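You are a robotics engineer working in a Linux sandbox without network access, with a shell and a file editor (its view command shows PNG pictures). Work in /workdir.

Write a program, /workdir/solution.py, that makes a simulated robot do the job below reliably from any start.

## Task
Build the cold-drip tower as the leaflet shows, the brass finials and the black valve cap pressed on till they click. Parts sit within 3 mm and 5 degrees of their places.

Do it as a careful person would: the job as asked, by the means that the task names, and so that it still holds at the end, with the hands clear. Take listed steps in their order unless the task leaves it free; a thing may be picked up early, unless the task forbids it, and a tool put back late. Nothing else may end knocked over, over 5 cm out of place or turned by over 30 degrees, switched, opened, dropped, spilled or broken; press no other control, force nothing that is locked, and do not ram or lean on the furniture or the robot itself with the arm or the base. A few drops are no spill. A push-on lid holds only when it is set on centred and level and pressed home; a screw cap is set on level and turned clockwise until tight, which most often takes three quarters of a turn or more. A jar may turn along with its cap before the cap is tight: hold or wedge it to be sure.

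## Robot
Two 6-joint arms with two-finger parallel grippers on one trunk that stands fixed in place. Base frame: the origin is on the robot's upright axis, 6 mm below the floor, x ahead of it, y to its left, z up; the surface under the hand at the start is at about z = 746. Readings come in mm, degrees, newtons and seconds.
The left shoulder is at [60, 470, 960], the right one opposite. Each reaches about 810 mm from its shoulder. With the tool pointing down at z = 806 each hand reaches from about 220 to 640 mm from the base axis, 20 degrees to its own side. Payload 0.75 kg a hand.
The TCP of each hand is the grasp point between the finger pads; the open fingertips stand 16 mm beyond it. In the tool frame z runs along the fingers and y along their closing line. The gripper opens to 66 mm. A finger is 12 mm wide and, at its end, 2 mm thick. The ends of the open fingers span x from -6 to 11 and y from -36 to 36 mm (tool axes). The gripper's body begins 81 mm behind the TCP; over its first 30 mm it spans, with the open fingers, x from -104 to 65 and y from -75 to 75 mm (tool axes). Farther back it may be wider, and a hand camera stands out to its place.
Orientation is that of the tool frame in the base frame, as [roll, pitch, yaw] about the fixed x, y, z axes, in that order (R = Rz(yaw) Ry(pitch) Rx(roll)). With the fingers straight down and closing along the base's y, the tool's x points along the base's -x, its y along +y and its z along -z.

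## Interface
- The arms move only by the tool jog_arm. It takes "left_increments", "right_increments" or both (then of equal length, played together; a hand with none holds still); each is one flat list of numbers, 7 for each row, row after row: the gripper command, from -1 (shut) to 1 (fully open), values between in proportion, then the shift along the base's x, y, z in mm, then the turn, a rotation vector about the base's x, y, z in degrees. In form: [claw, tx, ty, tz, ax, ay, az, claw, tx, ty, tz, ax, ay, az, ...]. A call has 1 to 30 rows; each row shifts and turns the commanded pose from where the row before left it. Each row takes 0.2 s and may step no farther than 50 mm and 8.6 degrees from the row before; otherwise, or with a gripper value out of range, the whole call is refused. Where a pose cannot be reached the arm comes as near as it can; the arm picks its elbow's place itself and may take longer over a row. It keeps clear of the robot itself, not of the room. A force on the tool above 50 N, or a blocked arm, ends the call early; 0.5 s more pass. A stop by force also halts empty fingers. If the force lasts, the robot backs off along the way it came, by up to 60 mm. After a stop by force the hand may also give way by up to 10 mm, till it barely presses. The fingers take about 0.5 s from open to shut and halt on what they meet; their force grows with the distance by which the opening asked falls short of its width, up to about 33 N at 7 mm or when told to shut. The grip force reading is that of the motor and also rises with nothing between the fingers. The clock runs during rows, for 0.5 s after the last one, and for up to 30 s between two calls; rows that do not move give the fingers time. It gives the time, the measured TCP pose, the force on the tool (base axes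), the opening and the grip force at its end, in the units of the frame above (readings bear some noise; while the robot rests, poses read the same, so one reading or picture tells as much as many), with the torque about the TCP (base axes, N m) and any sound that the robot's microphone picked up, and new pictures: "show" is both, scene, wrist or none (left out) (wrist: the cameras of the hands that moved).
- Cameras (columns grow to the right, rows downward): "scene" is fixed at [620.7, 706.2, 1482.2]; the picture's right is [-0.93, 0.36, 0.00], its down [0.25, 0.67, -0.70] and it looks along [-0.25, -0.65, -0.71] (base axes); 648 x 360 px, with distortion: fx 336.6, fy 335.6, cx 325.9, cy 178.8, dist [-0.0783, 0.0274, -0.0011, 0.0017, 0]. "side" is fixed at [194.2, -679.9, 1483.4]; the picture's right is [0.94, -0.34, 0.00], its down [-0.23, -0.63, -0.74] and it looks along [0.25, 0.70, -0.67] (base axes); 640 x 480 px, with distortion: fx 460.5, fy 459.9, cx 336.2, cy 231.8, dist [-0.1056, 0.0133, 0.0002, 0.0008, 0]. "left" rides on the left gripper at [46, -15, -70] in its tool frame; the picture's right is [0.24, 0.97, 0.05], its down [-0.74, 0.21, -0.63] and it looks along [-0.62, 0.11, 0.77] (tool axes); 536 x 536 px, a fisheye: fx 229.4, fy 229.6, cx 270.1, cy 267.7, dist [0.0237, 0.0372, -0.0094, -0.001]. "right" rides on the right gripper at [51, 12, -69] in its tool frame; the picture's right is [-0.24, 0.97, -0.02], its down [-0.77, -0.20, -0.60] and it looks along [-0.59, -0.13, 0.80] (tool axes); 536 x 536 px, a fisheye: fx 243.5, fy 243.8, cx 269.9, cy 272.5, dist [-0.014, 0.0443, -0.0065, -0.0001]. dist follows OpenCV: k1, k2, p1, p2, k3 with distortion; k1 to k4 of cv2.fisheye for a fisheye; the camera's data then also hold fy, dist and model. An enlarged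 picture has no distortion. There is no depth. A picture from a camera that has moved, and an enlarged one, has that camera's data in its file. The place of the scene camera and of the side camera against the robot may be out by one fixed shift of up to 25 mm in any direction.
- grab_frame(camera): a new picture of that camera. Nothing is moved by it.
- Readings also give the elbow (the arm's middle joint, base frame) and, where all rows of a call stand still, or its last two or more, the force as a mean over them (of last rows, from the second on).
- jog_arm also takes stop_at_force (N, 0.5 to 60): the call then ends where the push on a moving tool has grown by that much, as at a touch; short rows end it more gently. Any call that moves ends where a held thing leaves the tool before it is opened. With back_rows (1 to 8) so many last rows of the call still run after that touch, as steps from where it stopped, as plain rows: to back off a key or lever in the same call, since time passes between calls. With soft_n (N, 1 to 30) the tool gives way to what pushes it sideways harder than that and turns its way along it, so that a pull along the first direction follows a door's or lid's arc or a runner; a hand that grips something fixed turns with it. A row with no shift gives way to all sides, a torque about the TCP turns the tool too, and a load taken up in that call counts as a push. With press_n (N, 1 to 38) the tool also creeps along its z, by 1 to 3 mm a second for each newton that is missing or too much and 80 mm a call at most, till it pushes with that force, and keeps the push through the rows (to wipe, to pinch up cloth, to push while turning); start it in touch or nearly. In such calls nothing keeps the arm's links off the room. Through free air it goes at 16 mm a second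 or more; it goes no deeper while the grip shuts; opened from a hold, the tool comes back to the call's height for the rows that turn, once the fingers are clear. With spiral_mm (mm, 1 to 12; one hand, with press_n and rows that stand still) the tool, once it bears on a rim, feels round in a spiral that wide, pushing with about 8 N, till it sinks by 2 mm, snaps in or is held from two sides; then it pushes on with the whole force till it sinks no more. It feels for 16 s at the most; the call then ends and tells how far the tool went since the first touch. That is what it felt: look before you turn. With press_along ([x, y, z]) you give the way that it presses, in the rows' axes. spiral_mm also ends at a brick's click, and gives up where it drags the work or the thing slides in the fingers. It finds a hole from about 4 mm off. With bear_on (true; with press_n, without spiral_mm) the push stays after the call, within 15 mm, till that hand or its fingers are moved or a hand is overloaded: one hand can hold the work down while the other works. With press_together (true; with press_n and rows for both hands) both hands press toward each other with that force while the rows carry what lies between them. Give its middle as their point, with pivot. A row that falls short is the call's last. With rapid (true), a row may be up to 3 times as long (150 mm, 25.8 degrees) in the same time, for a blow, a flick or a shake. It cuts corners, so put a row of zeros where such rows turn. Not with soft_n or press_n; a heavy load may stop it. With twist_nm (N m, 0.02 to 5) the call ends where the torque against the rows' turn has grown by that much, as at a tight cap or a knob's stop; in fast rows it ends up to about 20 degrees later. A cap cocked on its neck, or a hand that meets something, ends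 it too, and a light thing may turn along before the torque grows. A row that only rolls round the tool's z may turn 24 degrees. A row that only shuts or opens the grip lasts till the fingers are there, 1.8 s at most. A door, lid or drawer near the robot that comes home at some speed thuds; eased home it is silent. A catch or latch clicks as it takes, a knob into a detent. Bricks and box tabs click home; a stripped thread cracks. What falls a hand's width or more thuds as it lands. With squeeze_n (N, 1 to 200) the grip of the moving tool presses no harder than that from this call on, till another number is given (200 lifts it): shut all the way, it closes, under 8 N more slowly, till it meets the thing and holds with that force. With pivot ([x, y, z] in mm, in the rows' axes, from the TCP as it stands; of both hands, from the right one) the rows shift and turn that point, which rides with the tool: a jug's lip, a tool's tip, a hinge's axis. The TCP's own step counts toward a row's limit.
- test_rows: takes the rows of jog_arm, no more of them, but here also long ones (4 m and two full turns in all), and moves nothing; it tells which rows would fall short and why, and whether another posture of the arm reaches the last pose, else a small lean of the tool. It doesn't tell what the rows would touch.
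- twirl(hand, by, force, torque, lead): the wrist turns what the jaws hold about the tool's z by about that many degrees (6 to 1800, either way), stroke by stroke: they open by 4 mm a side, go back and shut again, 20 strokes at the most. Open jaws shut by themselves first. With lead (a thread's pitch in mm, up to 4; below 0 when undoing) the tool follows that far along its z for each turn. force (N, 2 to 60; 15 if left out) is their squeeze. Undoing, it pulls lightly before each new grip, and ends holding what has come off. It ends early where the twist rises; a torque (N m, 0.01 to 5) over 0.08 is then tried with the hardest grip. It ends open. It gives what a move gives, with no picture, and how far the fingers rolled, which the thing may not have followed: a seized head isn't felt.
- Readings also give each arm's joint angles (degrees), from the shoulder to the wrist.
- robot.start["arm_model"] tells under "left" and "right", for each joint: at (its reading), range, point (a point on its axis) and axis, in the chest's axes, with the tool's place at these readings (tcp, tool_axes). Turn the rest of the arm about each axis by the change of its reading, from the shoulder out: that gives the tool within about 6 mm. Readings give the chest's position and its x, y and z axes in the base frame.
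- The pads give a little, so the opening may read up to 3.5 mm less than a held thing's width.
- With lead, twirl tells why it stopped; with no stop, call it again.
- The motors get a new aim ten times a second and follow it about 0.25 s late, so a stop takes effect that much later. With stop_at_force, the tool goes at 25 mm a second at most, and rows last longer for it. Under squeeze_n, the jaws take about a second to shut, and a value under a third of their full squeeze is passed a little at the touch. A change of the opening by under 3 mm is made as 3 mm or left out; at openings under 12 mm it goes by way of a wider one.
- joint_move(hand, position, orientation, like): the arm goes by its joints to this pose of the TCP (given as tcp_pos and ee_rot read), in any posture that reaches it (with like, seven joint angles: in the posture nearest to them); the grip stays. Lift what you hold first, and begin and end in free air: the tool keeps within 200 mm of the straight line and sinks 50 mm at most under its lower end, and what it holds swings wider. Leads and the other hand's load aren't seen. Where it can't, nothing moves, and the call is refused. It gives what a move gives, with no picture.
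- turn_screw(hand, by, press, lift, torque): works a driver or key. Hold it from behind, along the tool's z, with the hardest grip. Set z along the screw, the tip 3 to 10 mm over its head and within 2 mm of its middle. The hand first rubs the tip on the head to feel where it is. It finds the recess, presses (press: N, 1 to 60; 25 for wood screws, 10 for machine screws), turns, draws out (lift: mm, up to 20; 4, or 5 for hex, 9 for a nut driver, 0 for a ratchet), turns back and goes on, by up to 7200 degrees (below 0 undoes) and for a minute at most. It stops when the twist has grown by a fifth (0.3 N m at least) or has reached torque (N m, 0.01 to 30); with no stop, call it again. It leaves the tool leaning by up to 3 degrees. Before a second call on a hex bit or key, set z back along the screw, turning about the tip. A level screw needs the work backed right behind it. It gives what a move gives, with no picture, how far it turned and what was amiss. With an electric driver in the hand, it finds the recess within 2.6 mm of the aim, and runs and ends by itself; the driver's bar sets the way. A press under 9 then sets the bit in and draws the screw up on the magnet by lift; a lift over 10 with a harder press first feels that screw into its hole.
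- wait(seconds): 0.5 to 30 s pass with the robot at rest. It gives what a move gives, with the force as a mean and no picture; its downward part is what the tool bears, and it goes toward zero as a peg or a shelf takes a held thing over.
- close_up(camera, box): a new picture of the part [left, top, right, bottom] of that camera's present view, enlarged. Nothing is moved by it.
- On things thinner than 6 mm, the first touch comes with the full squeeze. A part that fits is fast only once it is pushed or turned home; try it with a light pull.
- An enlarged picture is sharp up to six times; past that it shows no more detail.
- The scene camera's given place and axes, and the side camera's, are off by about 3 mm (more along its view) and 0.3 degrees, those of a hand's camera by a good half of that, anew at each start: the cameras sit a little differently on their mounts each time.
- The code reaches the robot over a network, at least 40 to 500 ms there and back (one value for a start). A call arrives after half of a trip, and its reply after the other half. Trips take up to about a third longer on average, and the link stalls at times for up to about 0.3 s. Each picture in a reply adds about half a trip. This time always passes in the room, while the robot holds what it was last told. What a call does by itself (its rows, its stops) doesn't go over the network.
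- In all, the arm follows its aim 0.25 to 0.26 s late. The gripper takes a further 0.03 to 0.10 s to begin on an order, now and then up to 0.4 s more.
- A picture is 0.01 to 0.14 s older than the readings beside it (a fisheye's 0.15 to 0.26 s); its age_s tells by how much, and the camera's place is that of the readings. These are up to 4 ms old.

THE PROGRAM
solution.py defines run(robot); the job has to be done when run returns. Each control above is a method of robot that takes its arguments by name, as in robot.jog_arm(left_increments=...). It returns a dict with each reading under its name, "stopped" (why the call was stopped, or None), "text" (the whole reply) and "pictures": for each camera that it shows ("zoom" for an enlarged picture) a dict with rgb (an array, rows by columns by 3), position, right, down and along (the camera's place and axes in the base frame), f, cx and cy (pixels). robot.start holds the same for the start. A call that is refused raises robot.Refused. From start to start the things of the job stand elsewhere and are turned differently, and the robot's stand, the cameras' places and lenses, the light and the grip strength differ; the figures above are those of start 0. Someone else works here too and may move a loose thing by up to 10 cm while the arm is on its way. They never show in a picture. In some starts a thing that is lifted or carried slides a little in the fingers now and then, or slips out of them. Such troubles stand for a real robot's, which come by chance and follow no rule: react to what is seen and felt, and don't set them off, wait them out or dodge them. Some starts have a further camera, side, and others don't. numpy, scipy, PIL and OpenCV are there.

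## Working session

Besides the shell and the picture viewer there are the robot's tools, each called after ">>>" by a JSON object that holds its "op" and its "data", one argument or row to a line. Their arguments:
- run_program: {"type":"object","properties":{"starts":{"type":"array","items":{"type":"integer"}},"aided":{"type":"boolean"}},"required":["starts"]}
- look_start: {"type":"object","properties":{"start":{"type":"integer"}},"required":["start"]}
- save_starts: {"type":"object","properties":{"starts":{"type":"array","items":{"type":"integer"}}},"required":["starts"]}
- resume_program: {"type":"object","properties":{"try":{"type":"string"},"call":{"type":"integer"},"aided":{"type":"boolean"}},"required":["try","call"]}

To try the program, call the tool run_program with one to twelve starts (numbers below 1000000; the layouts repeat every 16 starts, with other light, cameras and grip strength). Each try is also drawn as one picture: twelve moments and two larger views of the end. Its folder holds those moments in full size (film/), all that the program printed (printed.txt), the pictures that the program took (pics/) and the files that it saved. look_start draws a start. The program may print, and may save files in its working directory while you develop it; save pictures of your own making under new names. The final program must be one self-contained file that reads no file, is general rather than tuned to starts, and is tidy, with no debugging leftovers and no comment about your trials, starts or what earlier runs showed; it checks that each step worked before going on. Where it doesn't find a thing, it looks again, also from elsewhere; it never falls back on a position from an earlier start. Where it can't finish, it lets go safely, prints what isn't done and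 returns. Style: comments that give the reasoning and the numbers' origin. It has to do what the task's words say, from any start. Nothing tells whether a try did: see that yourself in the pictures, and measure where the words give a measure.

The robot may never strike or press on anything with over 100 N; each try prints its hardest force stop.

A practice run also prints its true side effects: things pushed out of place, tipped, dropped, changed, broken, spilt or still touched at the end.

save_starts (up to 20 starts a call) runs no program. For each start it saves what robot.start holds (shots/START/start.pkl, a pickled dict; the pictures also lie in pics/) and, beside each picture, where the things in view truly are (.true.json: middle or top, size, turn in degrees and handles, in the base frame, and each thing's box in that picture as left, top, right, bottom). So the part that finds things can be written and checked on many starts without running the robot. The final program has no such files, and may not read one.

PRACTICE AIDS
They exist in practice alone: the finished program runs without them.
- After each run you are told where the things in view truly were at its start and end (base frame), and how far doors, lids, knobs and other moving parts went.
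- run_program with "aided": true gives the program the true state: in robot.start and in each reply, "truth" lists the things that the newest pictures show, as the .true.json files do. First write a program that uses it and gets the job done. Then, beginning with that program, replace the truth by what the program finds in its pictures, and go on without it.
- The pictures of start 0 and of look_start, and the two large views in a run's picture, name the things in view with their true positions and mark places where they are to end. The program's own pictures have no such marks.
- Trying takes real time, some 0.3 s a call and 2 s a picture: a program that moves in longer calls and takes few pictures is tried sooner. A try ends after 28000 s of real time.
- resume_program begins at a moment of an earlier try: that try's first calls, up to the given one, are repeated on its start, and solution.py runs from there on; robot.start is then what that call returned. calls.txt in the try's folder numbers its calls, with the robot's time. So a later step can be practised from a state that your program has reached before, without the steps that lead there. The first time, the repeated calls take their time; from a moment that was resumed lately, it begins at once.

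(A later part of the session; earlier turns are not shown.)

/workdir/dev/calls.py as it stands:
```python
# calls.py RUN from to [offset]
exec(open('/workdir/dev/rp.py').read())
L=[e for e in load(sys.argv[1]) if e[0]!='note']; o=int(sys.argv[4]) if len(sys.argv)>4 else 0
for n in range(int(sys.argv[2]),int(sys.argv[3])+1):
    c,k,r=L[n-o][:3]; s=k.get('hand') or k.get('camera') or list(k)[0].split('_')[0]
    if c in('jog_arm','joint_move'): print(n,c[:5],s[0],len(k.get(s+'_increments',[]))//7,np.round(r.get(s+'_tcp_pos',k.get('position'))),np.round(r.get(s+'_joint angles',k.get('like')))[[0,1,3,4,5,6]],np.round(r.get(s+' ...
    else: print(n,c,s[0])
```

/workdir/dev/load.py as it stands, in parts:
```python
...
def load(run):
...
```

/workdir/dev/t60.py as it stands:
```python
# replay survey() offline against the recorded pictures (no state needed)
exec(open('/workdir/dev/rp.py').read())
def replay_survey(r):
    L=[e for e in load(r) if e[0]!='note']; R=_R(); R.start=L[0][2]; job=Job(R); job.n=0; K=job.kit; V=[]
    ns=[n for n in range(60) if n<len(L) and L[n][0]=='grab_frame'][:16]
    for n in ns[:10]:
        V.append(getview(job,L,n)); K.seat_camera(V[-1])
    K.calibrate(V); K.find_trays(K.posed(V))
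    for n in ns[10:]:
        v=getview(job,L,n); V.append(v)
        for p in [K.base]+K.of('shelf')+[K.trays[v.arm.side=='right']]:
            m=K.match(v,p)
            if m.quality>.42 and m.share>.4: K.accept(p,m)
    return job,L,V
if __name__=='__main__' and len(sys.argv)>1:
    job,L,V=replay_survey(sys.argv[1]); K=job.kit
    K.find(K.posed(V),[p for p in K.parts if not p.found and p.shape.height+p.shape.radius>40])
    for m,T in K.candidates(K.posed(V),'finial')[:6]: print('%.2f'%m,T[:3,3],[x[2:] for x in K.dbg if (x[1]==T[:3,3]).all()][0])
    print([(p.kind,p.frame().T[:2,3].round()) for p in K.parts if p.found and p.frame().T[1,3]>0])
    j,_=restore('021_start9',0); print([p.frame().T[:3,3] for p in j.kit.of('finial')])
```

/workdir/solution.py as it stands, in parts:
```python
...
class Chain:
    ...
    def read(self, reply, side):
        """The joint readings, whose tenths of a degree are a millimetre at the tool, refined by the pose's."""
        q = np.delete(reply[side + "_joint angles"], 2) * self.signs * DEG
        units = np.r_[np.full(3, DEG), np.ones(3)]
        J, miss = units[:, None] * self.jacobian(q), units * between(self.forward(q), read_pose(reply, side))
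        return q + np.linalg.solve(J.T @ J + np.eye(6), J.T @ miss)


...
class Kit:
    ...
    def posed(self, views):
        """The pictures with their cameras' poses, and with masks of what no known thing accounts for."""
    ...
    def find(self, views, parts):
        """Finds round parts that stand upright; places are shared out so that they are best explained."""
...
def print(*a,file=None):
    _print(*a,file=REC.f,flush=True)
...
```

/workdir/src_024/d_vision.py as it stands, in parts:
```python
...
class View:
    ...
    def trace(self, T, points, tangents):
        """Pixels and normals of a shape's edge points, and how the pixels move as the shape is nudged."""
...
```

>>> {"op": "run_program", "data": {
  "starts": [33,34,36,37,38,39,41,42,43,44,46,47],
  "aided": true
}}

```text
start 33: the program ran to its end; ended at 1684 s after 746 calls; force stops 0; side effects: none; picture: runs/024_start33/film.png
truly, at the start (base frame, mm): drip tower base middle [443.0, -42.0, 743.0], turned -90.0 degrees; dark post middle [606.0, 317.0, 799.0], turned 31.0 degrees; pale post middle [534.0, 323.0, 802.0], turned 133.0 degrees; dark post middle [603.0, 265.0, 799.0], turned -165.0 degrees; pale post middle [519.0, 261.0, 802.0], turned 168.0 degrees; dark post middle [599.0, 213.0, 799.0], turned -124.0 degrees; pale post middle [527.0, 208.0, 802.0], turned 27.0 degrees; tower shelf middle [438.0, 257.0, 761.0], turned -7.0 degrees; tower shelf middle [336.0, -388.0, 762.0], turned 81.0 degrees; drip carafe middle [501.0, -243.0, 783.0], turned -133.0 degrees; grounds cylinder middle [404.0, -237.0, 780.0], turned -154.0 degrees; drip sieve middle [596.0, 100.0, 773.0], turned 144.0 degrees; shower dish middle [338.0, -212.0, 755.0], turned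 -26.0 degrees; water tank middle [473.0, -390.0, 787.0], turned 150.0 degrees; valve stem middle [530.0, 174.0, 789.0], turned 46.0 degrees; tank lid middle [512.0, -499.0, 744.0], turned -178.0 degrees
truly, at the end (base frame, mm): drip tower base middle [408.0, -14.0, 743.0], turned -92.0 degrees; dark post middle [360.0, -67.0, 804.0], turned -15.0 degrees; pale post middle [363.0, 42.0, 909.0], turned 96.0 degrees; dark post middle [455.0, -16.0, 804.0], turned 164.0 degrees; pale post middle [455.0, -16.0, 909.0], turned 142.0 degrees; dark post middle [364.0, 42.0, 804.0], turned -152.0 degrees; pale post middle [360.0, -67.0, 909.0], turned -1.0 degrees; tower shelf middle [408.0, -14.0, 849.0], turned -92.0 degrees; tower shelf middle [385.0, -27.0, 948.0], turned 148.0 degrees; drip carafe middle [393.0, -13.0, 787.0], turned -106.0 degrees; grounds cylinder middle [394.0, -14.0, 871.0], turned -134.0 degrees; drip sieve middle [393.0, -13.0, 869.0], turned 101.0 degrees; shower dish middle [393.0, -15.0, 907.0], turned -17.0 degrees; water tank middle [394.0, -14.0, 982.0], turned -166.0 degrees; valve stem middle [394.0, -14.0, 998.0], turned 4.0 degrees; tank lid middle [394.0, -15.0, 1025.0], turned -21.0 degrees
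[]
n16 tank lid 2.2/-0.5 ater tank 1.7/-1.4
step 19 real 2119

start 34: the program ran to its end; ended at 1601 s after 754 calls; force stops 0; side effects: none; picture: runs/024_start34/film.png
truly, at the start (base frame, mm): drip tower base middle [520.0, 74.0, 748.0], turned -85.0 degrees; dark post middle [597.0, 465.0, 812.0], turned 163.0 degrees; pale post middle [545.0, 451.0, 815.0], turned 127.0 degrees; dark post middle [599.0, 406.0, 812.0], turned -108.0 degrees; pale post middle [535.0, 403.0, 815.0], turned -109.0 degrees; dark post middle [601.0, 347.0, 812.0], turned -23.0 degrees; pale post middle [533.0, 366.0, 815.0], turned -100.0 degrees; tower shelf middle [400.0, 387.0, 770.0], turned -88.0 degrees; tower shelf middle [402.0, -259.0, 770.0], turned -95.0 degrees; drip carafe middle [571.0, -214.0, 794.0], turned 136.0 degrees; grounds cylinder middle [456.0, -82.0, 790.0], turned 98.0 degrees; drip sieve middle [588.0, 260.0, 783.0], turned 18.0 degrees; shower dish middle [610.0, -317.0, 762.0], turned -27.0 degrees; water tank middle [574.0, -104.0, 798.0], turned -66.0 degrees; valve stem middle [528.0, 296.0, 800.0], turned 76.0 degrees; tank lid middle [336.0, -128.0, 761.0], turned -130.0 degrees
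truly, at the end (base frame, mm): drip tower base middle [411.0, 73.0, 748.0], turned -84.0 degrees; dark post middle [352.0, 129.0, 817.0], turned 113.0 degrees; pale post middle [464.0, 79.0, 936.0], turned 93.0 degrees; dark post middle [365.0, 7.0, 817.0], turned -161.0 degrees; pale post middle [353.0, 128.0, 936.0], turned -120.0 degrees; dark post middle [464.0, 79.0, 817.0], turned -57.0 degrees; pale post middle [365.0, 7.0, 936.0], turned -143.0 degrees; tower shelf middle [411.0, 74.0, 868.0], turned -84.0 degrees; tower shelf middle [412.0, 73.0, 980.0], turned -84.0 degrees; drip carafe middle [393.0, 72.0, 798.0], turned 168.0 degrees; grounds cylinder middle [395.0, 72.0, 893.0], turned 112.0 degrees; drip sieve middle [395.0, 71.0, 891.0], turned -11.0 degrees; shower dish middle [395.0, 72.0, 934.0], turned 26.0 degrees; water tank middle [394.0, 71.0, 1018.0], turned -44.0 degrees; valve stem middle [394.0, 71.0, 1037.0], turned 25.0 degrees; tank lid middle [394.0, 70.0, 1066.0], turned -119.0 degrees
[]
n16 dark post 0.9/1.8 dark post 0.7/1.8
step 19 real 2019

start 36: the program did not end by itself; ended at 59 s after 38 calls; force stops 0; side effects: none; picture: runs/024_start36/film.png
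truly, at the start (base frame, mm): drip tower base middle [591.0, -47.0, 755.0], turned -106.0 degrees; dark post middle [681.0, 353.0, 817.0], turned 53.0 degrees; pale post middle [600.0, 359.0, 819.0], turned -22.0 degrees; dark post middle [678.0, 296.0, 817.0], turned -66.0 degrees; pale post middle [592.0, 310.0, 819.0], turned -46.0 degrees; dark post middle [675.0, 239.0, 817.0], turned 58.0 degrees; pale post middle [606.0, 255.0, 819.0], turned 66.0 degrees; tower shelf middle [457.0, 292.0, 776.0], turned -154.0 degrees; tower shelf middle [399.0, -352.0, 776.0], turned 22.0 degrees; drip carafe middle [589.0, -204.0, 799.0], turned 143.0 degrees; grounds cylinder middle [469.0, -210.0, 795.0], turned 94.0 degrees; drip sieve middle [671.0, 132.0, 788.0], turned -81.0 degrees; shower dish middle [373.0, -173.0, 768.0], turned -165.0 degrees; water tank middle [591.0, -313.0, 803.0], turned 45.0 degrees; valve stem middle [600.0, 197.0, 805.0], turned -133.0 degrees; tank lid middle [598.0, -413.0, 767.0], turned 115.0 degrees
truly, at the end (base frame, mm): drip tower base middle [591.0, -47.0, 755.0], turned -106.0 degrees; dark post middle [681.0, 353.0, 817.0], turned 53.0 degrees; pale post middle [600.0, 359.0, 819.0], turned -22.0 degrees; dark post middle [678.0, 296.0, 817.0], turned -66.0 degrees; pale post middle [592.0, 310.0, 819.0], turned -46.0 degrees; dark post middle [675.0, 239.0, 817.0], turned 58.0 degrees; pale post middle [606.0, 255.0, 819.0], turned 66.0 degrees; tower shelf middle [457.0, 292.0, 776.0], turned -154.0 degrees; tower shelf middle [399.0, -352.0, 776.0], turned 22.0 degrees; drip carafe middle [589.0, -204.0, 799.0], turned 143.0 degrees; grounds cylinder middle [469.0, -210.0, 795.0], turned 94.0 degrees; drip sieve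 middle [671.0, 132.0, 788.0], turned -81.0 degrees; shower dish middle [373.0, -173.0, 768.0], turned -165.0 degrees; water tank middle [591.0, -313.0, 803.0], turned 45.0 degrees; valve stem middle [600.0, 197.0, 805.0], turned -133.0 degrees; tank lid middle [598.0, -413.0, 767.0], turned 115.0 degrees

start 37: the program did not end by itself; ended at 74 s after 38 calls; force stops 0; side effects: none; picture: runs/024_start37/film.png
truly, at the start (base frame, mm): drip tower base middle [467.0, -9.0, 762.0], turned -71.0 degrees; dark post middle [533.0, 367.0, 823.0], turned -117.0 degrees; pale post middle [467.0, 338.0, 825.0], turned -44.0 degrees; dark post middle [544.0, 313.0, 823.0], turned 16.0 degrees; pale post middle [477.0, 286.0, 825.0], turned -99.0 degrees; dark post middle [556.0, 258.0, 823.0], turned 9.0 degrees; pale post middle [479.0, 250.0, 825.0], turned 142.0 degrees; tower shelf middle [378.0, 278.0, 781.0], turned -166.0 degrees; tower shelf middle [383.0, -340.0, 783.0], turned -90.0 degrees; drip carafe middle [564.0, -179.0, 805.0], turned -131.0 degrees; grounds cylinder middle [469.0, -183.0, 801.0], turned -97.0 degrees; drip sieve middle [566.0, 167.0, 795.0], turned 16.0 degrees; shower dish middle [358.0, -165.0, 775.0], turned 127.0 degrees; water tank middle [535.0, -293.0, 809.0], turned -7.0 degrees; valve stem middle [496.0, 199.0, 812.0], turned -156.0 degrees; tank lid middle [553.0, -499.0, 758.0], turned -51.0 degrees
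truly, at the end (base frame, mm): drip tower base middle [467.0, -9.0, 762.0], turned -71.0 degrees; dark post middle [533.0, 367.0, 823.0], turned -117.0 degrees; pale post middle [467.0, 338.0, 825.0], turned -44.0 degrees; dark post middle [544.0, 313.0, 823.0], turned 16.0 degrees; pale post middle [477.0, 286.0, 825.0], turned -99.0 degrees; dark post middle [556.0, 258.0, 823.0], turned 9.0 degrees; pale post middle [479.0, 250.0, 825.0], turned 142.0 degrees; tower shelf middle [378.0, 278.0, 781.0], turned -166.0 degrees; tower shelf middle [383.0, -340.0, 783.0], turned -90.0 degrees; drip carafe middle [564.0, -179.0, 805.0], turned -131.0 degrees; grounds cylinder middle [469.0, -183.0, 801.0], turned -97.0 degrees; drip sieve middle [566.0, 167.0, 795.0], turned 16.0 degrees; shower dish middle [358.0, -165.0, 775.0], turned 127.0 degrees; water tank middle [535.0, -293.0, 809.0], turned -7.0 degrees; valve stem middle [496.0, 199.0, 812.0], turned -156.0 degrees; tank lid middle [553.0, -499.0, 758.0], turned -51.0 degrees

start 38: the program ran to its end; ended at 1280 s after 477 calls; force stops 0; side effects: none; picture: runs/024_start38/film.png
truly, at the start (base frame, mm): drip tower base middle [494.0, -70.0, 751.0], turned -116.0 degrees; dark post middle [701.0, 340.0, 814.0], turned 19.0 degrees; pale post middle [618.0, 354.0, 816.0], turned -115.0 degrees; dark post middle [687.0, 284.0, 814.0], turned -89.0 degrees; pale post middle [616.0, 286.0, 816.0], turned -175.0 degrees; dark post middle [674.0, 228.0, 814.0], turned -118.0 degrees; pale post middle [597.0, 258.0, 816.0], turned 36.0 degrees; tower shelf middle [486.0, 312.0, 773.0], turned -98.0 degrees; tower shelf middle [326.0, -379.0, 773.0], turned 138.0 degrees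; drip carafe middle [522.0, -272.0, 796.0], turned 46.0 degrees; grounds cylinder middle [432.0, -246.0, 792.0], turned -170.0 degrees; drip sieve middle [619.0, 134.0, 785.0], turned -116.0 degrees; shower dish middle [356.0, -162.0, 764.0], turned 118.0 degrees; water tank middle [517.0, -376.0, 799.0], turned -6.0 degrees; valve stem middle [591.0, 199.0, 802.0], turned 160.0 degrees; tank lid middle [432.0, -489.0, 764.0], turned 14.0 degrees
truly, at the end (base frame, mm): drip tower base middle [569.0, -76.0, 751.0], turned -122.0 degrees; dark post middle [557.0, 3.0, 818.0], turned 16.0 degrees; pale post middle [618.0, 354.0, 816.0], turned -115.0 degrees; dark post middle [493.0, -98.0, 818.0], turned -125.0 degrees; pale post middle [616.0, 286.0, 816.0], turned -175.0 degrees; dark post middle [517.0, 192.0, 765.0], turned 59.0 degrees; pale post middle [597.0, 258.0, 816.0], turned 36.0 degrees; tower shelf middle [486.0, 312.0, 773.0], turned -98.0 degrees; tower shelf middle [326.0, -379.0, 773.0], turned 138.0 degrees; drip carafe middle [555.0, -67.0, 800.0], turned 62.0 degrees; grounds cylinder middle [432.0, -246.0, 792.0], turned -170.0 degrees; drip sieve middle [619.0, 134.0, 785.0], turned -116.0 degrees; shower dish middle [356.0, -162.0, 764.0], turned 118.0 degrees; water tank middle [517.0, -376.0, 799.0], turned -6.0 degrees; valve stem middle [591.0, 199.0, 802.0], turned 160.0 degrees; tank lid middle [432.0, -489.0, 764.0], turned 14.0 degrees
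['dark post (no hand can take it and put it in)']
n16 tank lid 439.5/-300.0 wer shelf 390.7/-95.6
step 4 real 1439

start 39: the program ran to its end; ended at 1448 s after 768 calls; force stops 0; side effects: none; picture: runs/024_start39/film.png
truly, at the start (base frame, mm): drip tower base middle [436.0, -61.0, 742.0], turned -86.0 degrees; dark post middle [510.0, 386.0, 800.0], turned 5.0 degrees; pale post middle [435.0, 355.0, 802.0], turned -116.0 degrees; dark post middle [518.0, 333.0, 800.0], turned -70.0 degrees; pale post middle [480.0, 323.0, 802.0], turned -37.0 degrees; dark post middle [525.0, 281.0, 800.0], turned 69.0 degrees; pale post middle [469.0, 287.0, 802.0], turned 21.0 degrees; tower shelf middle [340.0, 275.0, 762.0], turned -158.0 degrees; tower shelf middle [448.0, -372.0, 761.0], turned -172.0 degrees; drip carafe middle [562.0, -202.0, 783.0], turned 150.0 degrees; grounds cylinder middle [479.0, -257.0, 779.0], turned 94.0 degrees; drip sieve middle [507.0, 179.0, 773.0], turned 107.0 degrees; shower dish middle [376.0, -233.0, 754.0], turned -15.0 degrees; water tank middle [607.0, -306.0, 787.0], turned -175.0 degrees; valve stem middle [465.0, 228.0, 789.0], turned 165.0 degrees; tank lid middle [559.0, -499.0, 738.0], turned 73.0 degrees
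truly, at the end (base frame, mm): drip tower base middle [393.0, -2.0, 742.0], turned -87.0 degrees; dark post middle [442.0, 1.0, 804.0], turned -23.0 degrees; pale post middle [343.0, 51.0, 911.0], turned -145.0 degrees; dark post middle [349.0, -59.0, 804.0], turned -124.0 degrees; pale post middle [349.0, -60.0, 911.0], turned -69.0 degrees; dark post middle [343.0, 51.0, 804.0], turned 25.0 degrees; pale post middle [442.0, 1.0, 911.0], turned -55.0 degrees; tower shelf middle [371.0, -17.0, 850.0], turned 153.0 degrees; tower shelf middle [393.0, -2.0, 951.0], turned -87.0 degrees; drip carafe middle [377.0, -2.0, 787.0], turned 178.0 degrees; grounds cylinder middle [379.0, -2.0, 873.0], turned 122.0 degrees; drip sieve middle [379.0, -3.0, 870.0], turned 75.0 degrees; shower dish middle [379.0, -2.0, 909.0], turned 3.0 degrees; water tank middle [378.0, -3.0, 985.0], turned -137.0 degrees; valve stem middle [378.0, -2.0, 1002.0], turned 163.0 degrees; tank lid middle [378.0, -2.0, 1028.0], turned 158.0 degrees
[]
n16 ower dish 2.0/-1.0 dark post 1.6/1.5
step 19 real 1997

start 41: the program ran to its end; ended at 1279 s after 708 calls; force stops 0; side effects: none; picture: runs/024_start41/film.png
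truly, at the start (base frame, mm): drip tower base middle [563.0, 156.0, 749.0], turned -59.0 degrees; dark post middle [587.0, 539.0, 807.0], turned -23.0 degrees; pale post middle [525.0, 545.0, 810.0], turned 112.0 degrees; dark post middle [594.0, 486.0, 807.0], turned -49.0 degrees; pale post middle [557.0, 472.0, 810.0], turned -175.0 degrees; dark post middle [602.0, 432.0, 807.0], turned 93.0 degrees; pale post middle [563.0, 406.0, 810.0], turned 55.0 degrees; tower shelf middle [414.0, 434.0, 769.0], turned -168.0 degrees; tower shelf middle [506.0, -209.0, 769.0], turned -65.0 degrees; drip carafe middle [684.0, -168.0, 791.0], turned 106.0 degrees; grounds cylinder middle [557.0, -80.0, 787.0], turned 55.0 degrees; drip sieve middle [606.0, 355.0, 781.0], turned -82.0 degrees; shower dish middle [658.0, -289.0, 761.0], turned -105.0 degrees; water tank middle [640.0, -71.0, 794.0], turned -20.0 degrees; valve stem middle [540.0, 379.0, 797.0], turned 145.0 degrees; tank lid middle [469.0, -96.0, 761.0], turned 84.0 degrees
truly, at the end (base frame, mm): drip tower base middle [482.0, 72.0, 749.0], turned -59.0 degrees; dark post middle [411.0, 96.0, 812.0], turned -78.0 degrees; pale post middle [411.0, 96.0, 920.0], turned 56.0 degrees; dark post middle [524.0, 97.0, 812.0], turned -85.0 degrees; pale post middle [524.0, 97.0, 920.0], turned 139.0 degrees; dark post middle [469.0, -1.0, 812.0], turned 30.0 degrees; pale post middle [469.0, -1.0, 920.0], turned -7.0 degrees; tower shelf middle [468.0, 48.0, 858.0], turned -179.0 degrees; tower shelf middle [482.0, 72.0, 961.0], turned -59.0 degrees; drip carafe middle [468.0, 64.0, 795.0], turned 133.0 degrees; grounds cylinder middle [467.0, 64.0, 882.0], turned 69.0 degrees; drip sieve middle [467.0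, 64.0, 879.0], turned -156.0 degrees; shower dish middle [466.0, 64.0, 919.0], turned -59.0 degrees; water tank middle [468.0, 63.0, 995.0], turned 9.0 degrees; valve stem middle [468.0, 63.0, 1013.0], turned 142.0 degrees; tank lid middle [467.0, 63.0, 1040.0], turned 99.0 degrees
[]
n16 ower dish 2.2/-0.5 ater tank 0.8/-2.1
step 19 real 2156

start 42: the program ran to its end; ended at 1423 s after 771 calls; force stops 0; side effects: tower knob is still touched; picture: runs/024_start42/film.png
truly, at the start (base frame, mm): drip tower base middle [515.0, -5.0, 748.0], turned -77.0 degrees; dark post middle [678.0, 383.0, 812.0], turned -59.0 degrees; pale post middle [603.0, 412.0, 815.0], turned 88.0 degrees; dark post middle [675.0, 324.0, 812.0], turned -14.0 degrees; pale post middle [615.0, 299.0, 815.0], turned 153.0 degrees; dark post middle [672.0, 265.0, 812.0], turned 20.0 degrees; pale post middle [586.0, 255.0, 815.0], turned 112.0 degrees; tower shelf middle [488.0, 327.0, 771.0], turned -49.0 degrees; tower shelf middle [448.0, -348.0, 771.0], turned -82.0 degrees; drip carafe middle [615.0, -293.0, 794.0], turned -108.0 degrees; grounds cylinder middle [489.0, -161.0, 790.0], turned -119.0 degrees; drip sieve middle [666.0, 174.0, 783.0], turned 112.0 degrees; shower dish middle [568.0, -398.0, 762.0], turned 30.0 degrees; water tank middle [597.0, -154.0, 798.0], turned 60.0 degrees; valve stem middle [594.0, 221.0, 801.0], turned -130.0 degrees; tank lid middle [391.0, -175.0, 761.0], turned -171.0 degrees
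truly, at the end (base frame, mm): drip tower base middle [460.0, 14.0, 748.0], turned -75.0 degrees; dark post middle [512.0, 27.0, 817.0], turned -113.0 degrees; pale post middle [394.0, 59.0, 936.0], turned 43.0 degrees; dark post middle [425.0, -59.0, 817.0], turned -65.0 degrees; pale post middle [511.0, 27.0, 936.0], turned 126.0 degrees; dark post middle [394.0, 59.0, 817.0], turned -3.0 degrees; pale post middle [425.0, -59.0, 936.0], turned 80.0 degrees; tower shelf middle [461.0, 13.0, 868.0], turned -75.0 degrees; tower shelf middle [460.0, 13.0, 981.0], turned -75.0 degrees; drip carafe middle [444.0, 9.0, 798.0], turned -75.0 degrees; grounds cylinder middle [444.0, 8.0, 894.0], turned -103.0 degrees; drip sieve middle [444.0, 9.0, 891.0], turned 59.0 degrees; shower dish middle [444.0, 8.0, 934.0], turned 73.0 degrees; water tank middle [443.0, 9.0, 1019.0], turned 81.0 degrees; valve stem middle [443.0, 9.0, 1037.0], turned 174.0 degrees; tank lid middle [443.0, 9.0, 1067.0], turned -162.0 degrees
['cap (it found no way there; nothing moved)']
n16 dark post 1.2/1.8 dark post 0.8/1.8
step 19 real 1867

start 43: the program ran to its end; ended at 1783 s after 882 calls; force stops 0; side effects: none; picture: runs/024_start43/film.png
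truly, at the start (base frame, mm): drip tower base middle [593.0, 38.0, 751.0], turned -119.0 degrees; dark post middle [635.0, 429.0, 812.0], turned 61.0 degrees; pale post middle [579.0, 412.0, 815.0], turned -81.0 degrees; dark post middle [636.0, 374.0, 812.0], turned 113.0 degrees; pale post middle [579.0, 351.0, 815.0], turned -77.0 degrees; dark post middle [637.0, 318.0, 812.0], turned 84.0 degrees; pale post middle [581.0, 294.0, 815.0], turned -35.0 degrees; tower shelf middle [451.0, 380.0, 773.0], turned -10.0 degrees; tower shelf middle [413.0, -264.0, 773.0], turned -55.0 degrees; drip carafe middle [603.0, -156.0, 795.0], turned -153.0 degrees; grounds cylinder middle [490.0, -138.0, 791.0], turned -92.0 degrees; drip sieve middle [618.0, 238.0, 784.0], turned -31.0 degrees; shower dish middle [583.0, -360.0, 764.0], turned 14.0 degrees; water tank middle [575.0, -240.0, 798.0], turned -118.0 degrees; valve stem middle [567.0, 271.0, 801.0], turned 169.0 degrees; tank lid middle [399.0, -135.0, 764.0], turned 169.0 degrees
truly, at the end (base frame, mm): drip tower base middle [467.0, 15.0, 751.0], turned -117.0 degrees; dark post middle [512.0, -8.0, 817.0], turned 9.0 degrees; pale post middle [449.0, 88.0, 929.0], turned -119.0 degrees; dark post middle [449.0, 89.0, 817.0], turned 69.0 degrees; pale post middle [512.0, -8.0, 929.0], turned -129.0 degrees; dark post middle [397.0, -15.0, 817.0], turned 42.0 degrees; pale post middle [397.0, -15.0, 929.0], turned -22.0 degrees; tower shelf middle [452.0, 38.0, 865.0], turned 4.0 degrees; tower shelf middle [452.0, 38.0, 971.0], turned 3.0 degrees; drip carafe middle [452.0, 22.0, 799.0], turned -132.0 degrees; grounds cylinder middle [452.0, 23.0, 889.0], turned -77.0 degrees; drip sieve middle [452.0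, 24.0, 886.0], turned -106.0 degrees; shower dish middle [452.0, 23.0, 927.0], turned 52.0 degrees; water tank middle [452.0, 22.0, 1007.0], turned -71.0 degrees; valve stem middle [452.0, 21.0, 1025.0], turned 111.0 degrees; tank lid middle [451.0, 21.0, 1052.0], turned 150.0 degrees
[]
n16 dark post 1.5/2.5 dark post 0.6/2.5
step 19 real 2461

start 44: the program ran to its end; ended at 1792 s after 789 calls; force stops 0; side effects: none; picture: runs/024_start44/film.png
truly, at the start (base frame, mm): drip tower base middle [522.0, -82.0, 752.0], turned -8.0 degrees; dark post middle [611.0, 282.0, 812.0], turned 110.0 degrees; pale post middle [566.0, 285.0, 814.0], turned 111.0 degrees; dark post middle [611.0, 227.0, 812.0], turned -89.0 degrees; pale post middle [532.0, 236.0, 814.0], turned 22.0 degrees; dark post middle [611.0, 172.0, 812.0], turned 46.0 degrees; pale post middle [565.0, 152.0, 814.0], turned 84.0 degrees; tower shelf middle [436.0, 234.0, 773.0], turned -88.0 degrees; tower shelf middle [361.0, -442.0, 773.0], turned -132.0 degrees; drip carafe middle [572.0, -270.0, 795.0], turned -107.0 degrees; grounds cylinder middle [440.0, -280.0, 791.0], turned -33.0 degrees; drip sieve middle [595.0, 97.0, 784.0], turned 37.0 degrees; shower dish middle [310.0, -246.0, 765.0], turned -26.0 degrees; water tank middle [532.0, -406.0, 798.0], turned 61.0 degrees; valve stem middle [541.0, 127.0, 801.0], turned -114.0 degrees; tank lid middle [549.0, -487.0, 764.0], turned -165.0 degrees
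truly, at the end (base frame, mm): drip tower base middle [422.0, -59.0, 752.0], turned -7.0 degrees; dark post middle [473.0, -115.0, 816.0], turned 62.0 degrees; pale post middle [473.0, -115.0, 927.0], turned 5.0 degrees; dark post middle [428.0, -10.0, 816.0], turned -118.0 degrees; pale post middle [359.0, -102.0, 927.0], turned -24.0 degrees; dark post middle [359.0, -102.0, 816.0], turned 32.0 degrees; pale post middle [428.0, -11.0, 927.0], turned 94.0 degrees; tower shelf middle [433.0, -86.0, 864.0], turned -127.0 degrees; tower shelf middle [433.0, -86.0, 969.0], turned -127.0 degrees; drip carafe middle [420.0, -75.0, 799.0], turned -81.0 degrees; grounds cylinder middle [420.0, -75.0, 888.0], turned -12.0 degrees; drip sieve middle [421.0, -75.0, 885.0], turned -45.0 degrees; shower dish middle [420.0, -75.0, 926.0], turned -16.0 degrees; water tank middle [420.0, -75.0, 1004.0], turned 100.0 degrees; valve stem middle [420.0, -75.0, 1022.0], turned -127.0 degrees; tank lid middle [420.0, -76.0, 1049.0], turned -125.0 degrees
[]
n16 ater tank 0.3/-2.0 tank lid 0.7/-1.5
step 19 real 2347

start 46: the program ran to its end; ended at 1743 s after 813 calls; force stops 0; side effects: none; picture: runs/024_start46/film.png
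truly, at the start (base frame, mm): drip tower base middle [515.0, -5.0, 750.0], turned -122.0 degrees; dark post middle [612.0, 381.0, 811.0], turned 91.0 degrees; pale post middle [566.0, 392.0, 814.0], turned -158.0 degrees; dark post middle [602.0, 326.0, 811.0], turned -121.0 degrees; pale post middle [548.0, 355.0, 814.0], turned -113.0 degrees; dark post middle [592.0, 270.0, 811.0], turned 54.0 degrees; pale post middle [544.0, 260.0, 814.0], turned 32.0 degrees; tower shelf middle [413.0, 350.0, 771.0], turned -101.0 degrees; tower shelf middle [339.0, -312.0, 771.0], turned -95.0 degrees; drip carafe middle [543.0, -197.0, 794.0], turned 3.0 degrees; grounds cylinder middle [427.0, -182.0, 790.0], turned 127.0 degrees; drip sieve middle [576.0, 165.0, 783.0], turned 159.0 degrees; shower dish middle [333.0, -150.0, 763.0], turned -138.0 degrees; water tank middle [531.0, -286.0, 797.0], turned 117.0 degrees; valve stem middle [513.0, 238.0, 800.0], turned 175.0 degrees; tank lid middle [456.0, -465.0, 746.0], turned -115.0 degrees
truly, at the end (base frame, mm): drip tower base middle [416.0, 3.0, 750.0], turned -124.0 degrees; dark post middle [342.0, -18.0, 816.0], turned 35.0 degrees; pale post middle [407.0, 79.0, 929.0], turned 162.0 degrees; dark post middle [458.0, -26.0, 816.0], turned -159.0 degrees; pale post middle [458.0, -26.0, 929.0], turned -173.0 degrees; dark post middle [407.0, 79.0, 816.0], turned 25.0 degrees; pale post middle [342.0, -18.0, 929.0], turned -27.0 degrees; tower shelf middle [416.0, 2.0, 864.0], turned -124.0 degrees; tower shelf middle [416.0, 1.0, 971.0], turned -124.0 degrees; drip carafe middle [403.0, 11.0, 798.0], turned 29.0 degrees; grounds cylinder middle [401.0, 13.0, 889.0], turned 142.0 degrees; drip sieve middle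 [401.0, 13.0, 886.0], turned 147.0 degrees; shower dish middle [401.0, 13.0, 928.0], turned -153.0 degrees; water tank middle [402.0, 10.0, 1008.0], turned 150.0 degrees; valve stem middle [402.0, 9.0, 1025.0], turned 117.0 degrees; tank lid middle [402.0, 9.0, 1054.0], turned -62.0 degrees
[]
n16 tank lid 3.4/-0.3 alve stem 3.4/0.0
step 19 real 2274

start 47: the program ran to its end; ended at 1715 s after 845 calls; force stops 0; side effects: none; picture: runs/024_start47/film.png
truly, at the start (base frame, mm): drip tower base middle [445.0, 23.0, 749.0], turned 110.0 degrees; dark post middle [569.0, 476.0, 805.0], turned 43.0 degrees; pale post middle [504.0, 479.0, 807.0], turned 138.0 degrees; dark post middle [580.0, 426.0, 805.0], turned -83.0 degrees; pale post middle [496.0, 408.0, 807.0], turned -100.0 degrees; dark post middle [591.0, 375.0, 805.0], turned 67.0 degrees; pale post middle [544.0, 347.0, 807.0], turned -32.0 degrees; tower shelf middle [423.0, 368.0, 769.0], turned -76.0 degrees; tower shelf middle [450.0, -258.0, 769.0], turned -67.0 degrees; drip carafe middle [654.0, -263.0, 789.0], turned 120.0 degrees; grounds cylinder middle [534.0, -109.0, 785.0], turned -32.0 degrees; drip sieve middle [610.0, 274.0, 779.0], turned -107.0 degrees; shower dish middle [597.0, -310.0, 761.0], turned -38.0 degrees; water tank middle [614.0, -112.0, 792.0], turned 159.0 degrees; valve stem middle [536.0, 320.0, 795.0], turned -97.0 degrees; tank lid middle [413.0, -142.0, 761.0], turned 28.0 degrees
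truly, at the end (base frame, mm): drip tower base middle [445.0, 23.0, 749.0], turned 110.0 degrees; dark post middle [470.0, 89.0, 809.0], turned -12.0 degrees; pale post middle [402.0, 7.0, 913.0], turned 85.0 degrees; dark post middle [507.0, -12.0, 809.0], turned -123.0 degrees; pale post middle [470.0, 88.0, 913.0], turned -134.0 degrees; dark post middle [402.0, 7.0, 809.0], turned 22.0 degrees; pale post middle [507.0, -12.0, 913.0], turned -135.0 degrees; tower shelf middle [471.0, 18.0, 854.0], turned -130.0 degrees; tower shelf middle [462.0, 43.0, 952.0], turned -10.0 degrees; drip carafe middle [461.0, 28.0, 793.0], turned 151.0 degrees; grounds cylinder middle [460.0, 29.0, 876.0], turned -19.0 degrees; drip sieve middle [460.0, 28.0, 874.0], turned -154.0 degrees; shower dish middle [459.0, 29.0, 912.0], turned 7.0 degrees; water tank middle [460.0, 29.0, 985.0], turned 177.0 degrees; valve stem middle [460.0, 29.0, 1002.0], turned -168.0 degrees; tank lid middle [461.0, 29.0, 1028.0], turned 30.0 degrees
[]
n16 ater tank 0.9/-1.7 tank lid 1.7/-0.3
step 19 real 2314
```

```bash
cd /workdir
for s in 36 37; do ls -la runs/024_start$s | head -12; cat runs/024_start$s/printed.txt; cat runs/024_start$s/trace.txt; tail -4 runs/024_start$s/calls.txt | cut -c1-200; done; free -m; nproc; cat /sys/fs/cgroup/memory.max /sys/fs/cgroup/memory.events /sys/fs/cgroup/memory.peak 2>/dev/null
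```

```text
total 1512
drwxr-xr-x  4 agent agent    4096 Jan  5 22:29 .
drwxr-xr-x 91 agent agent    4096 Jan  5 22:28 ..
-rw-r--r--  1 agent agent     783 Jan  1  1970 calls.txt
drwxr-xr-x  2 agent agent    4096 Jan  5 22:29 film
-rw-r--r--  1 agent agent 1399393 Jan  1  1970 film.png
drwxr-xr-x  2 agent agent    4096 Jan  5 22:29 pics
-rw-r--r--  1 agent agent       0 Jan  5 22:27 printed.txt
-rw-r--r--  1 agent agent  125706 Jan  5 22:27 solution.py
-rw-r--r--  1 agent agent       0 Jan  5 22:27 trace.txt
35 54.3 s grab_frame
36 56.4 s joint_move
37 56.9 s grab_frame
38 59.3 s joint_move
total 1552
drwxr-xr-x  4 agent agent    4096 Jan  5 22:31 .
drwxr-xr-x 91 agent agent    4096 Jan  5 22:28 ..
-rw-r--r--  1 agent agent     784 Jan  1  1970 calls.txt
drwxr-xr-x  2 agent agent    4096 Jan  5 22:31 film
-rw-r--r--  1 agent agent 1439399 Jan  1  1970 film.png
drwxr-xr-x  2 agent agent    4096 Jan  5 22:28 pics
-rw-r--r--  1 agent agent       0 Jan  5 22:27 printed.txt
-rw-r--r--  1 agent agent  125706 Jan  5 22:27 solution.py
-rw-r--r--  1 agent agent       0 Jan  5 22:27 trace.txt
35 67.4 s grab_frame
36 69.8 s joint_move
37 70.7 s grab_frame
38 73.4 s joint_move
               total        used        free      shared  buff/cache   available
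Mem:            3983         291        3768          13          95        3692
Swap:              0           0           0
2
```

```bash
cd /workdir && for s in 33 34 38 39 41 42 43 44 46 47; do echo "== $s"; grep "TROUBLE\|^missing \['" runs/024_start$s/trace.txt | sed 's/stopped in row [0-9]* //; s/; the commanded pose is now the measured one//; s/TROUBLE //' | cut -c1-100 | tr '\n' ';'; echo " stuck: $(grep '^stuck' runs/024_start$s/trace.txt | awk '{print $2}' | sort | uniq -c | tr -s ' \n' ' ') refused: $(grep -c refused runs/024_start$s/trace.txt)"; done
```

```text
== 33
lid it is not where it was 657; stuck:  2 finial  refused: 0
== 34
 stuck:  refused: 0
== 38
base (right hand): the held thing left the tool 49;base (right hand): the held thing left the tool 67;base it is not where it was 95;dark post no hand can take it and put it in 314;dark post no hand can take it and put it in 394;dark post no hand can take it and put it in 474; stuck:  refused: 2
== 39
 stuck:  refused: 0
== 41
 stuck:  refused: 0
== 42
cap it may lie the other way up 712;cap it found no way there; nothing moved 737;cap it found no way there; nothing moved 741;cap it found no way there; nothing moved 745;cap it found no way there; nothing moved 749;cap it found no way there; nothing moved 753;cap it found no way there; nothing moved 758;cap it found no way there; nothing moved 762; stuck:  refused: 18
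== 43
pale post it does not go in 440; stuck:  8 pale 1 shelf  refused: 0
== 44
 stuck:  2 shelf  refused: 0
== 46
 stuck:  1 pale 1 shelf  refused: 0
== 47
cap no free way 785; stuck:  1 carafe 4 shelf  refused: 0
```

```bash
cd /workdir && for s in 33 34 36 37 38 39 41 42 43 44 46 47; do d=runs/024_start$s; echo $s $(stat -c %y $d/solution.py $(ls $d/v0*.jpg 2>/dev/null | head -1) $d/trace.txt $d/film | cut -c9-16); done; dmesg 2>/dev/null | tail -5; cat > /tmp/a.py <<'E'
import resource,sys
sys.argv=sys.argv[:1]
exec(open('/workdir/dev/t60.py').read())
m=lambda:resource.getrusage(0).ru_maxrss//1000
print(m()); job,L,V=replay_survey('022_start41'); K=job.kit; print(m())
for l in (40,0): K.find(K.posed(V),[p for p in K.parts if not p.found and p.shape.height+p.shape.radius>l]); print(m())
E
time python3 /tmp/a.py; df -h /workdir | tail -1
```

```text
33 05 22:28 05 22:32 05 23:03 05 23:04
34 05 22:26 05 22:31 05 23:00 05 23:01
36 05 22:27 05 22:27 05 22:29
37 05 22:27 05 22:27 05 22:31
38 05 22:26 05 22:30 05 22:50 05 22:51
39 05 22:26 05 22:30 05 23:00 05 23:00
41 05 22:27 05 22:32 05 23:03 05 23:04
42 05 22:27 05 22:32 05 22:58 05 22:59
43 05 22:28 05 22:32 05 23:09 05 23:09
44 05 22:27 05 22:32 05 23:06 05 23:07
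46 05 22:28 05 22:32 05 23:06 05 23:07
47 05 22:28 05 22:32 05 23:06 05 23:07
95
375
438
438
/dev/vda        252G  5.5G   76G   7% /
real	0m47.308s
user	0m46.624s
sys	0m0.318s
```

```bash
cd /workdir && python3 dev/calls.py 024_start42 730 742; awk '/== step 0/,/== step 1/' runs/024_start38/trace.txt | grep -v "^   #" | cut -c1-110; awk '/== step 4/,0' runs/024_start38/trace.txt | grep -v "^   #" | cut -c1-150 | head -40
```

```text
730 jog_a r 4 [ 492. -506.  752.] [-15.  36. 132. -34. -42.   6.] [-1. -1.  3.] 24.6  
731 jog_a r 13 [ 491. -504.  793.] [-15.  27. 134. -39. -37.  12.] [ 2.  0. -4.] 24.6  
732 close_up r
733 jog_a r 7 [ 490. -503.  844.] [-15.  17. 135. -50. -30.  26.] [ 3. -2. -3.] 24.6  
734 jog_a r 24 [ 493. -494. 1041.] [ -15.  -10.  122. -122.  -30.  106.] [ 1.  1. -3.] 24.6  
735 joint r 0 [ 611. -534. 1140.] [ -4.   2. 101. -84.   7.  90.] 0 None it found no way there; nothing moved 
736 joint l 0 [ 301.  479. 1101.] [ -3. -29. 110.   1.  88.  -3.] [ 3. -0.  1.] 65.9  
737 joint r 0 [ 611. -534. 1141.] [ -4.   2. 101. -84.   7.  90.] 0 None it found no way there; nothing moved 
738 close_up r
739 jog_a r 7 [ 492. -491. 1061.] [ -14.  -12.  119. -127.  -33.  112.] [ 0.  0. -3.] 24.6  
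740 joint r 0 [ 609. -501. 1093.] [ -4.   3. 106. -89.  -2.  91.] 0 None it found no way there; nothing moved 
741 joint r 0 [ 613. -525. 1171.] [ -4.   1.  99. -88.   5.  94.] 0 None it found no way there; nothing moved 
742 close_up r
== step 0 call 38
shift [-60.  70.   0.]
  opening 23.0 of 22.7
  towed [ 18.6 -14.3   3.3] 8.9 22.5 [ 0.  -8.6  9.5]
TROUBLE base stopped in row 4 (right hand): the held thing left the tool; the commanded pose is now the measur
   offer [471.5 -46.3 737.2] [-0. -0.  1.] 77 86 79 87
  found [476.9 -59.7 737.6] [0. 0. 1.]
shift [-60.  70.   0.]
  opening 23.0 of 22.7
  towed [ 16.6 -18.2  -0.1] 9.4 23.0 [ -6.9 -18.   13.4]
TROUBLE base stopped in row 10 (right hand): the held thing left the tool; the commanded pose is now the measu
   offer [431.7 -17.2 737.2] [ 0. -0.  1.] 12 10 27 48
   offer [476.5 -59.5 737.2] [0. 0. 1.] 79 88 79 88
  found [476.9 -59.  737.6] [0. 0. 1.]
shift [-60.  70.   0.]
TROUBLE base it is not where it was 95
   offer [476.9 -59.  737.6] [0. 0. 1.] 13 8 10 10
   offer [551.5 -63.5 737.3] [0. 0. 1.] 83 89 83 89
  found [552.1 -63.3 737.5] [-0.  0.  1.]
  refused 121 it found no way there; nothing moved
  refused 125 it found no way there; nothing moved
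  barred
== step 1 call 134
== step 4 call 233
dark post None None cost inf 15.1
  at grasp [ 0.3 -0.5  1.4]
  opening 18.4 of 19.9
  laid [505.5 224.4 763.4] [-1.  -0.2  0. ] [-0.2 -1.7 -0.2]
dark post None None cost inf 9.4
  at grasp [ 0.  -1.1  0.5]
  opening 18.6 of 19.9
  laid [576.7 156.4 762.3] [-0.9  0.5  0. ] [-1.   0.6 -1.4]
dark post None None cost inf 9.7
  at grasp [ 1.  -0.2  0.2]
  opening 18.6 of 19.9
  laid [577.6 155.2 762.3] [-0.9  0.5 -0. ] [-0.2 -0.4 -1.4]
dark post None None cost inf 9.8
  at grasp [0.9 0.4 0.5]
  opening 18.6 of 19.9
  laid [577.9 156.1 762.8] [-0.9  0.5 -0. ] [ 0.1  0.5 -1. ]
TROUBLE dark post no hand can take it and put it in 314
   offer [577.9 156.1 762.8] [-0.9  0.5 -0. ] 81 77 82 77 69 66 68 66
  found [577.2 156.  761. ] [-0.9  0.5  0. ]
dark post None None cost inf 11.8
  at grasp [ 0.4 -1.2  0.8]
  opening 18.6 of 19.9
  laid [577.2 155.1 763.4] [-0.9  0.5 -0. ] [-0.5 -0.7 -0.6]
dark post None None cost inf 10.5
  at grasp [ 0.6 -0.5  0.6]
  opening 18.6 of 19.9
  laid [576.5 157.3 762.7] [-0.9  0.5  0. ] [-1.2  1.7 -1.3]
dark post None None cost inf 10.6
  at grasp [0.8 0.6 0.5]
  opening 18.6 of 19.9
  laid [577.4 156.  763.2] [-0.9  0.5 -0. ] [-0.3  0.4 -0.8]
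dark post None None cost inf 10.6
  at grasp [ 0.4  0.5 -0.2]
  opening 18.6 of 19.9
  laid [577.8 155.9 763.4] [-0.9  0.5 -0. ] [-0.   0.4 -0.6]
TROUBLE dark post no hand can take it and put it in 394
   offer [577.8 155.9 763.4] [-0.9  0.5 -0. ] 81 76 82 76 69 67 72 66
  found [578.2 156.1 761.3] [-0.9  0.5  0. ]
dark post None None cost inf 12.6
```

```bash
cd /workdir && cat > /tmp/a.py <<'E'
exec(open('/workdir/dev/rp.py').read())
import glob,re
ok=[];bad=[]
for r in sorted(glob.glob('/workdir/runs/02[0-4]_start*')):
    if not os.path.exists(r+'/log.pkl'): continue
    A=pickle.load(open(r+'/log.pkl','rb')); L=[e for e in A if e[0]!='note']; last=L[0][2]
    for n,e in enumerate(L):
        if e[0]=='joint_move':
            s=e[1]['hand']; o='left' if s=='right' else 'right'; row=np.r_[np.array(last[s+'_joint angles'])[4:],np.array(e[1]['like'])[4:],np.linalg.norm(np.array(last[o+'_tcp_pos'])-e[1]['position']),e[1]['position'],last[s+'_tcp_pos']]
            if 'time' in e[2]: ok.append(np.r_[row,np.abs(np.array(e[2][s+'_joint angles'])-e[1]['like']).max()])
            else: bad.append(row)
        if 'left_joint angles' in e[2]: last=e[2]
    t=open(r+'/trace.txt').read().split('== step 1 ')[0]
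    if r[14:17]>'021': print(r[14:17],r[23:],' '.join('|' if 'opening' in l else 'SLIP' if 'left the' in l else '%s/z%s/f%s'%(lambda v:(round(v[3]),round(v[2]),round(v[7])))(list(map(float,re.findall(r'-?\d+\.\d*',l)))) for l in t.split('\n') if 'towed' in l or 'left the' in l or 'opening' in l))
ok=np.array(ok); bad=np.array(bad); print(len(ok),len(bad),ok[:,-1].max())
print('ok big roll'); print(ok[np.argsort(-np.maximum(abs(ok[:,0]),abs(ok[:,3])))[:6],:6].round())
print('bad'); b=bad[(bad[:,6]>330)&(bad[:,8]>-490)].round().astype(int); print(len(b)); print(b[::max(1,len(b)//14)])
E
python3 /tmp/a.py
```

```text
022 33 | 2/z0/f0 2/z0/f-1
022 34 | 3/z0/f-1 4/z0/f0 5/z1/f0 6/z1/f0 6/z1/f0
022 36 | 7/z1/f-2 10/z2/f1 13/z3/f1 15/z3/f1 SLIP
022 37 | 5/z1/f-1 7/z1/f1 7/z1/f0
022 38 | 9/z3/f10 SLIP
022 40 | 4/z0/f-1 5/z0/f0 5/z0/f0 5/z0/f0 5/z0/f0 5/z0/f0
022 41 
022 42 | 3/z1/f-2 6/z1/f1 8/z2/f1 10/z2/f8 12/z2/f11 14/z2/f14
022 43 | 6/z1/f-2 8/z1/f-2 9/z0/f-1 8/z0/f0 8/z0/f-1 8/z0/f-1
022 44 
022 46 | 5/z0/f-2 8/z1/f1 8/z2/f0 8/z2/f2 8/z2/f1
022 47 
023 42 | | |
024 33 | 2/z0/f-2 3/z0/f0
024 34 | 4/z0/f-1 4/z1/f0 5/z1/f0 5/z1/f0 5/z1/f0
024 38 | 9/z3/f10 SLIP | 9/z0/f13 SLIP
024 39 | 9/z0/f9 10/z0/f2 8/z0/f3 9/z0/f7
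024 41 | 4/z1/f1 3/z2/f1 3/z3/f-1 8/z2/f10 6/z2/f8
024 42 | 4/z1/f-2 5/z2/f-1 7/z2/f0 9/z2/f10 12/z2/f8 11/z2/f10
024 43 | 6/z1/f-3 8/z1/f0 9/z1/f0 9/z1/f0 8/z1/f0 8/z1/f-2
024 44 | 5/z1/f-1 7/z1/f1 8/z1/f1 7/z1/f1 7/z1/f0
024 46 | 6/z1/f-1 8/z1/f0 8/z2/f1 8/z2/f3 9/z2/f3
024 47 
3585 53 40.48251780688467
ok big roll
[[-140.  -46.  129.  -99.  -11.  103.]
 [ -69.  -20.   46. -135.  -32.  118.]
 [-135.  -32.  118.   24.   89.  -90.]
 [-134.  -30.  117.  -99.   -6.   86.]
 [-133.  -30.  115.  -48.  -25.   24.]
 [   4.   49.   -4. -133.  -30.  115.]]
bad
13
[[  38  -50  -14   37  -53  -12  590  240  -60  869  268  -49  858]
 [  38  -51  -14   37  -52  -12  584  249  -55  870  259  -52  859]
 [   1   11   52    0  -29    1  526  390  -27  989  448   14  966]
 [  36  -47  -14   35  -47  -13  576  241  -34  852  269  -41  840]
 [  36  -47  -14   35  -47  -14  574  260  -36  854  269  -41  840]
 [ -28  -15   23   17   36  -19  390  528  136 1197  539  137  890]
 [-100   -6   88  -64   19   56  543  658 -335 1205  620 -424 1134]
 [-135  -40  122  -95   -6   98 1017  614 -485 1147  488 -488 1103]
 [-138  -43  126  -97   -9  101 1010  616 -476 1172  487 -486 1125]
 [-101  -11  105  -58   24   77 1016  668 -466 1079  617 -469 1187]
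 [-116  -13  120  -81   14   96 1024  673 -472 1162  617 -466 1211]
 [-127  -16  132  -89   12  105 1022  678 -465 1194  617 -463 1232]
 [-127  -16  132  -88   18  109 1049  662 -489 1274  617 -463 1232]]
```

```bash
cd /workdir && grep -n "== step 9\|== step 10\|TROUBLE" runs/024_start43/trace.txt; awk '/== step 9/,/== step 10/' runs/024_start43/trace.txt | cut -c1-120 | grep -v near | (head -24; echo ...; tail -16); awk '/== step 19/,0' runs/024_start47/trace.txt | cut -c1-120 | head -16
```

```text
186:== step 9 call 332
271:TROUBLE pale post it does not go in 440
288:== step 10 call 466
== step 9 call 332
pale post left lean 35 cost 1.1 inf
   #335 l pale q66 s100 u0 d1.0
   #337 l pale q65 s100 u0 d0.1
  at grasp [-0.  -0.5  1.1]
  opening 17.9 of 19.2
   #343 l pale q75 s87 u0 d0.6
   #347 l shel q85 s9 u0 d1.0!, dark q0 s13 u0 d0.0!, pale q78 s86 u0 d0.2
   #348 r shel q71 s33 u0 d0.6, dark q51 s19 u1 d0.2, pale q56 s80 u1 d1.1
  miss [-2.1  0.8 26.7] tilt [0.1 0.3]
   #350 l shel q0 s1 u0 d0.0!, dark q0 s0 u0 d0.0!, pale q78 s80 u0 d0.1
   #351 r shel q70 s29 u0 d0.2, dark q54 s19 u1 d0.3, pale q59 s81 u1 d0.6
  down 10 [ 0.6 -0.7  4.9] [-1.2  0.9  3.8]
  down 10 [ 1.5 -2.7  5. ] [ 2.  -1.4 10.3]
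stuck pale post [ 1.5 -2.7 -0.5]
   #356 l shel q0 s0 u0 d0.0!, dark q0 s0 u0 d0.0!, pale q73 s70 u0 d1.0
   #357 r shel q68 s27 u2 d1.3, dark q0 s11 u0 d0.0!, pale q64 s81 u1 d1.0
  miss [ 1.  -1.4 -0.7] tilt [-0.8  1. ]
   #359 l shel q0 s1 u0 d0.0!, dark q0 s0 u0 d0.0!, pale q75 s79 u0 d0.3
   #360 r shel q68 s23 u6 d1.1, dark q56 s16 u0 d0.1, pale q59 s81 u0 d0.4
  down 10 [ 0.9 -1.2  4.8] [-0.2  0.7  3.8]
  down 10 [ 0.6 -1.   4.7] [-3.8  3.6  4.6]
stuck pale post [ 0.6 -1.  -0.8]
   #375 l shel q0 s0 u0 d0.0!, dark q0 s0 u0 d0.0!, pale q76 s69 u0 d0.8
...
== step 19 call 783
cap right lean 50 cost 3.1 inf
  route shortfall 0.96 [50. 11.]
  barred
  route shortfall 1.03 [50. 11.]
TROUBLE cap no free way 785
   offer [ 583.4 -388.5  736.7] [-0.  0.  1.] 84 78 82 76 63 58 64 56
   #792 r cap q78 s100 u0 d0.3
   #793 r cap q73 s100 u0 d0.4
  found [ 583.8 -387.4  737.5] [ 0. -0.  1.]
cap right lean 40 cost 3.1 inf
   #796 r cap q81 s100 u3 d2.9
   #798 r cap q84 s100 u3 d0.3
  at grasp [-0.6 -0.1 -1.5]
  opening 21.2 of 22.6
   #804 r cap q90 s55 u1 d1.8
```

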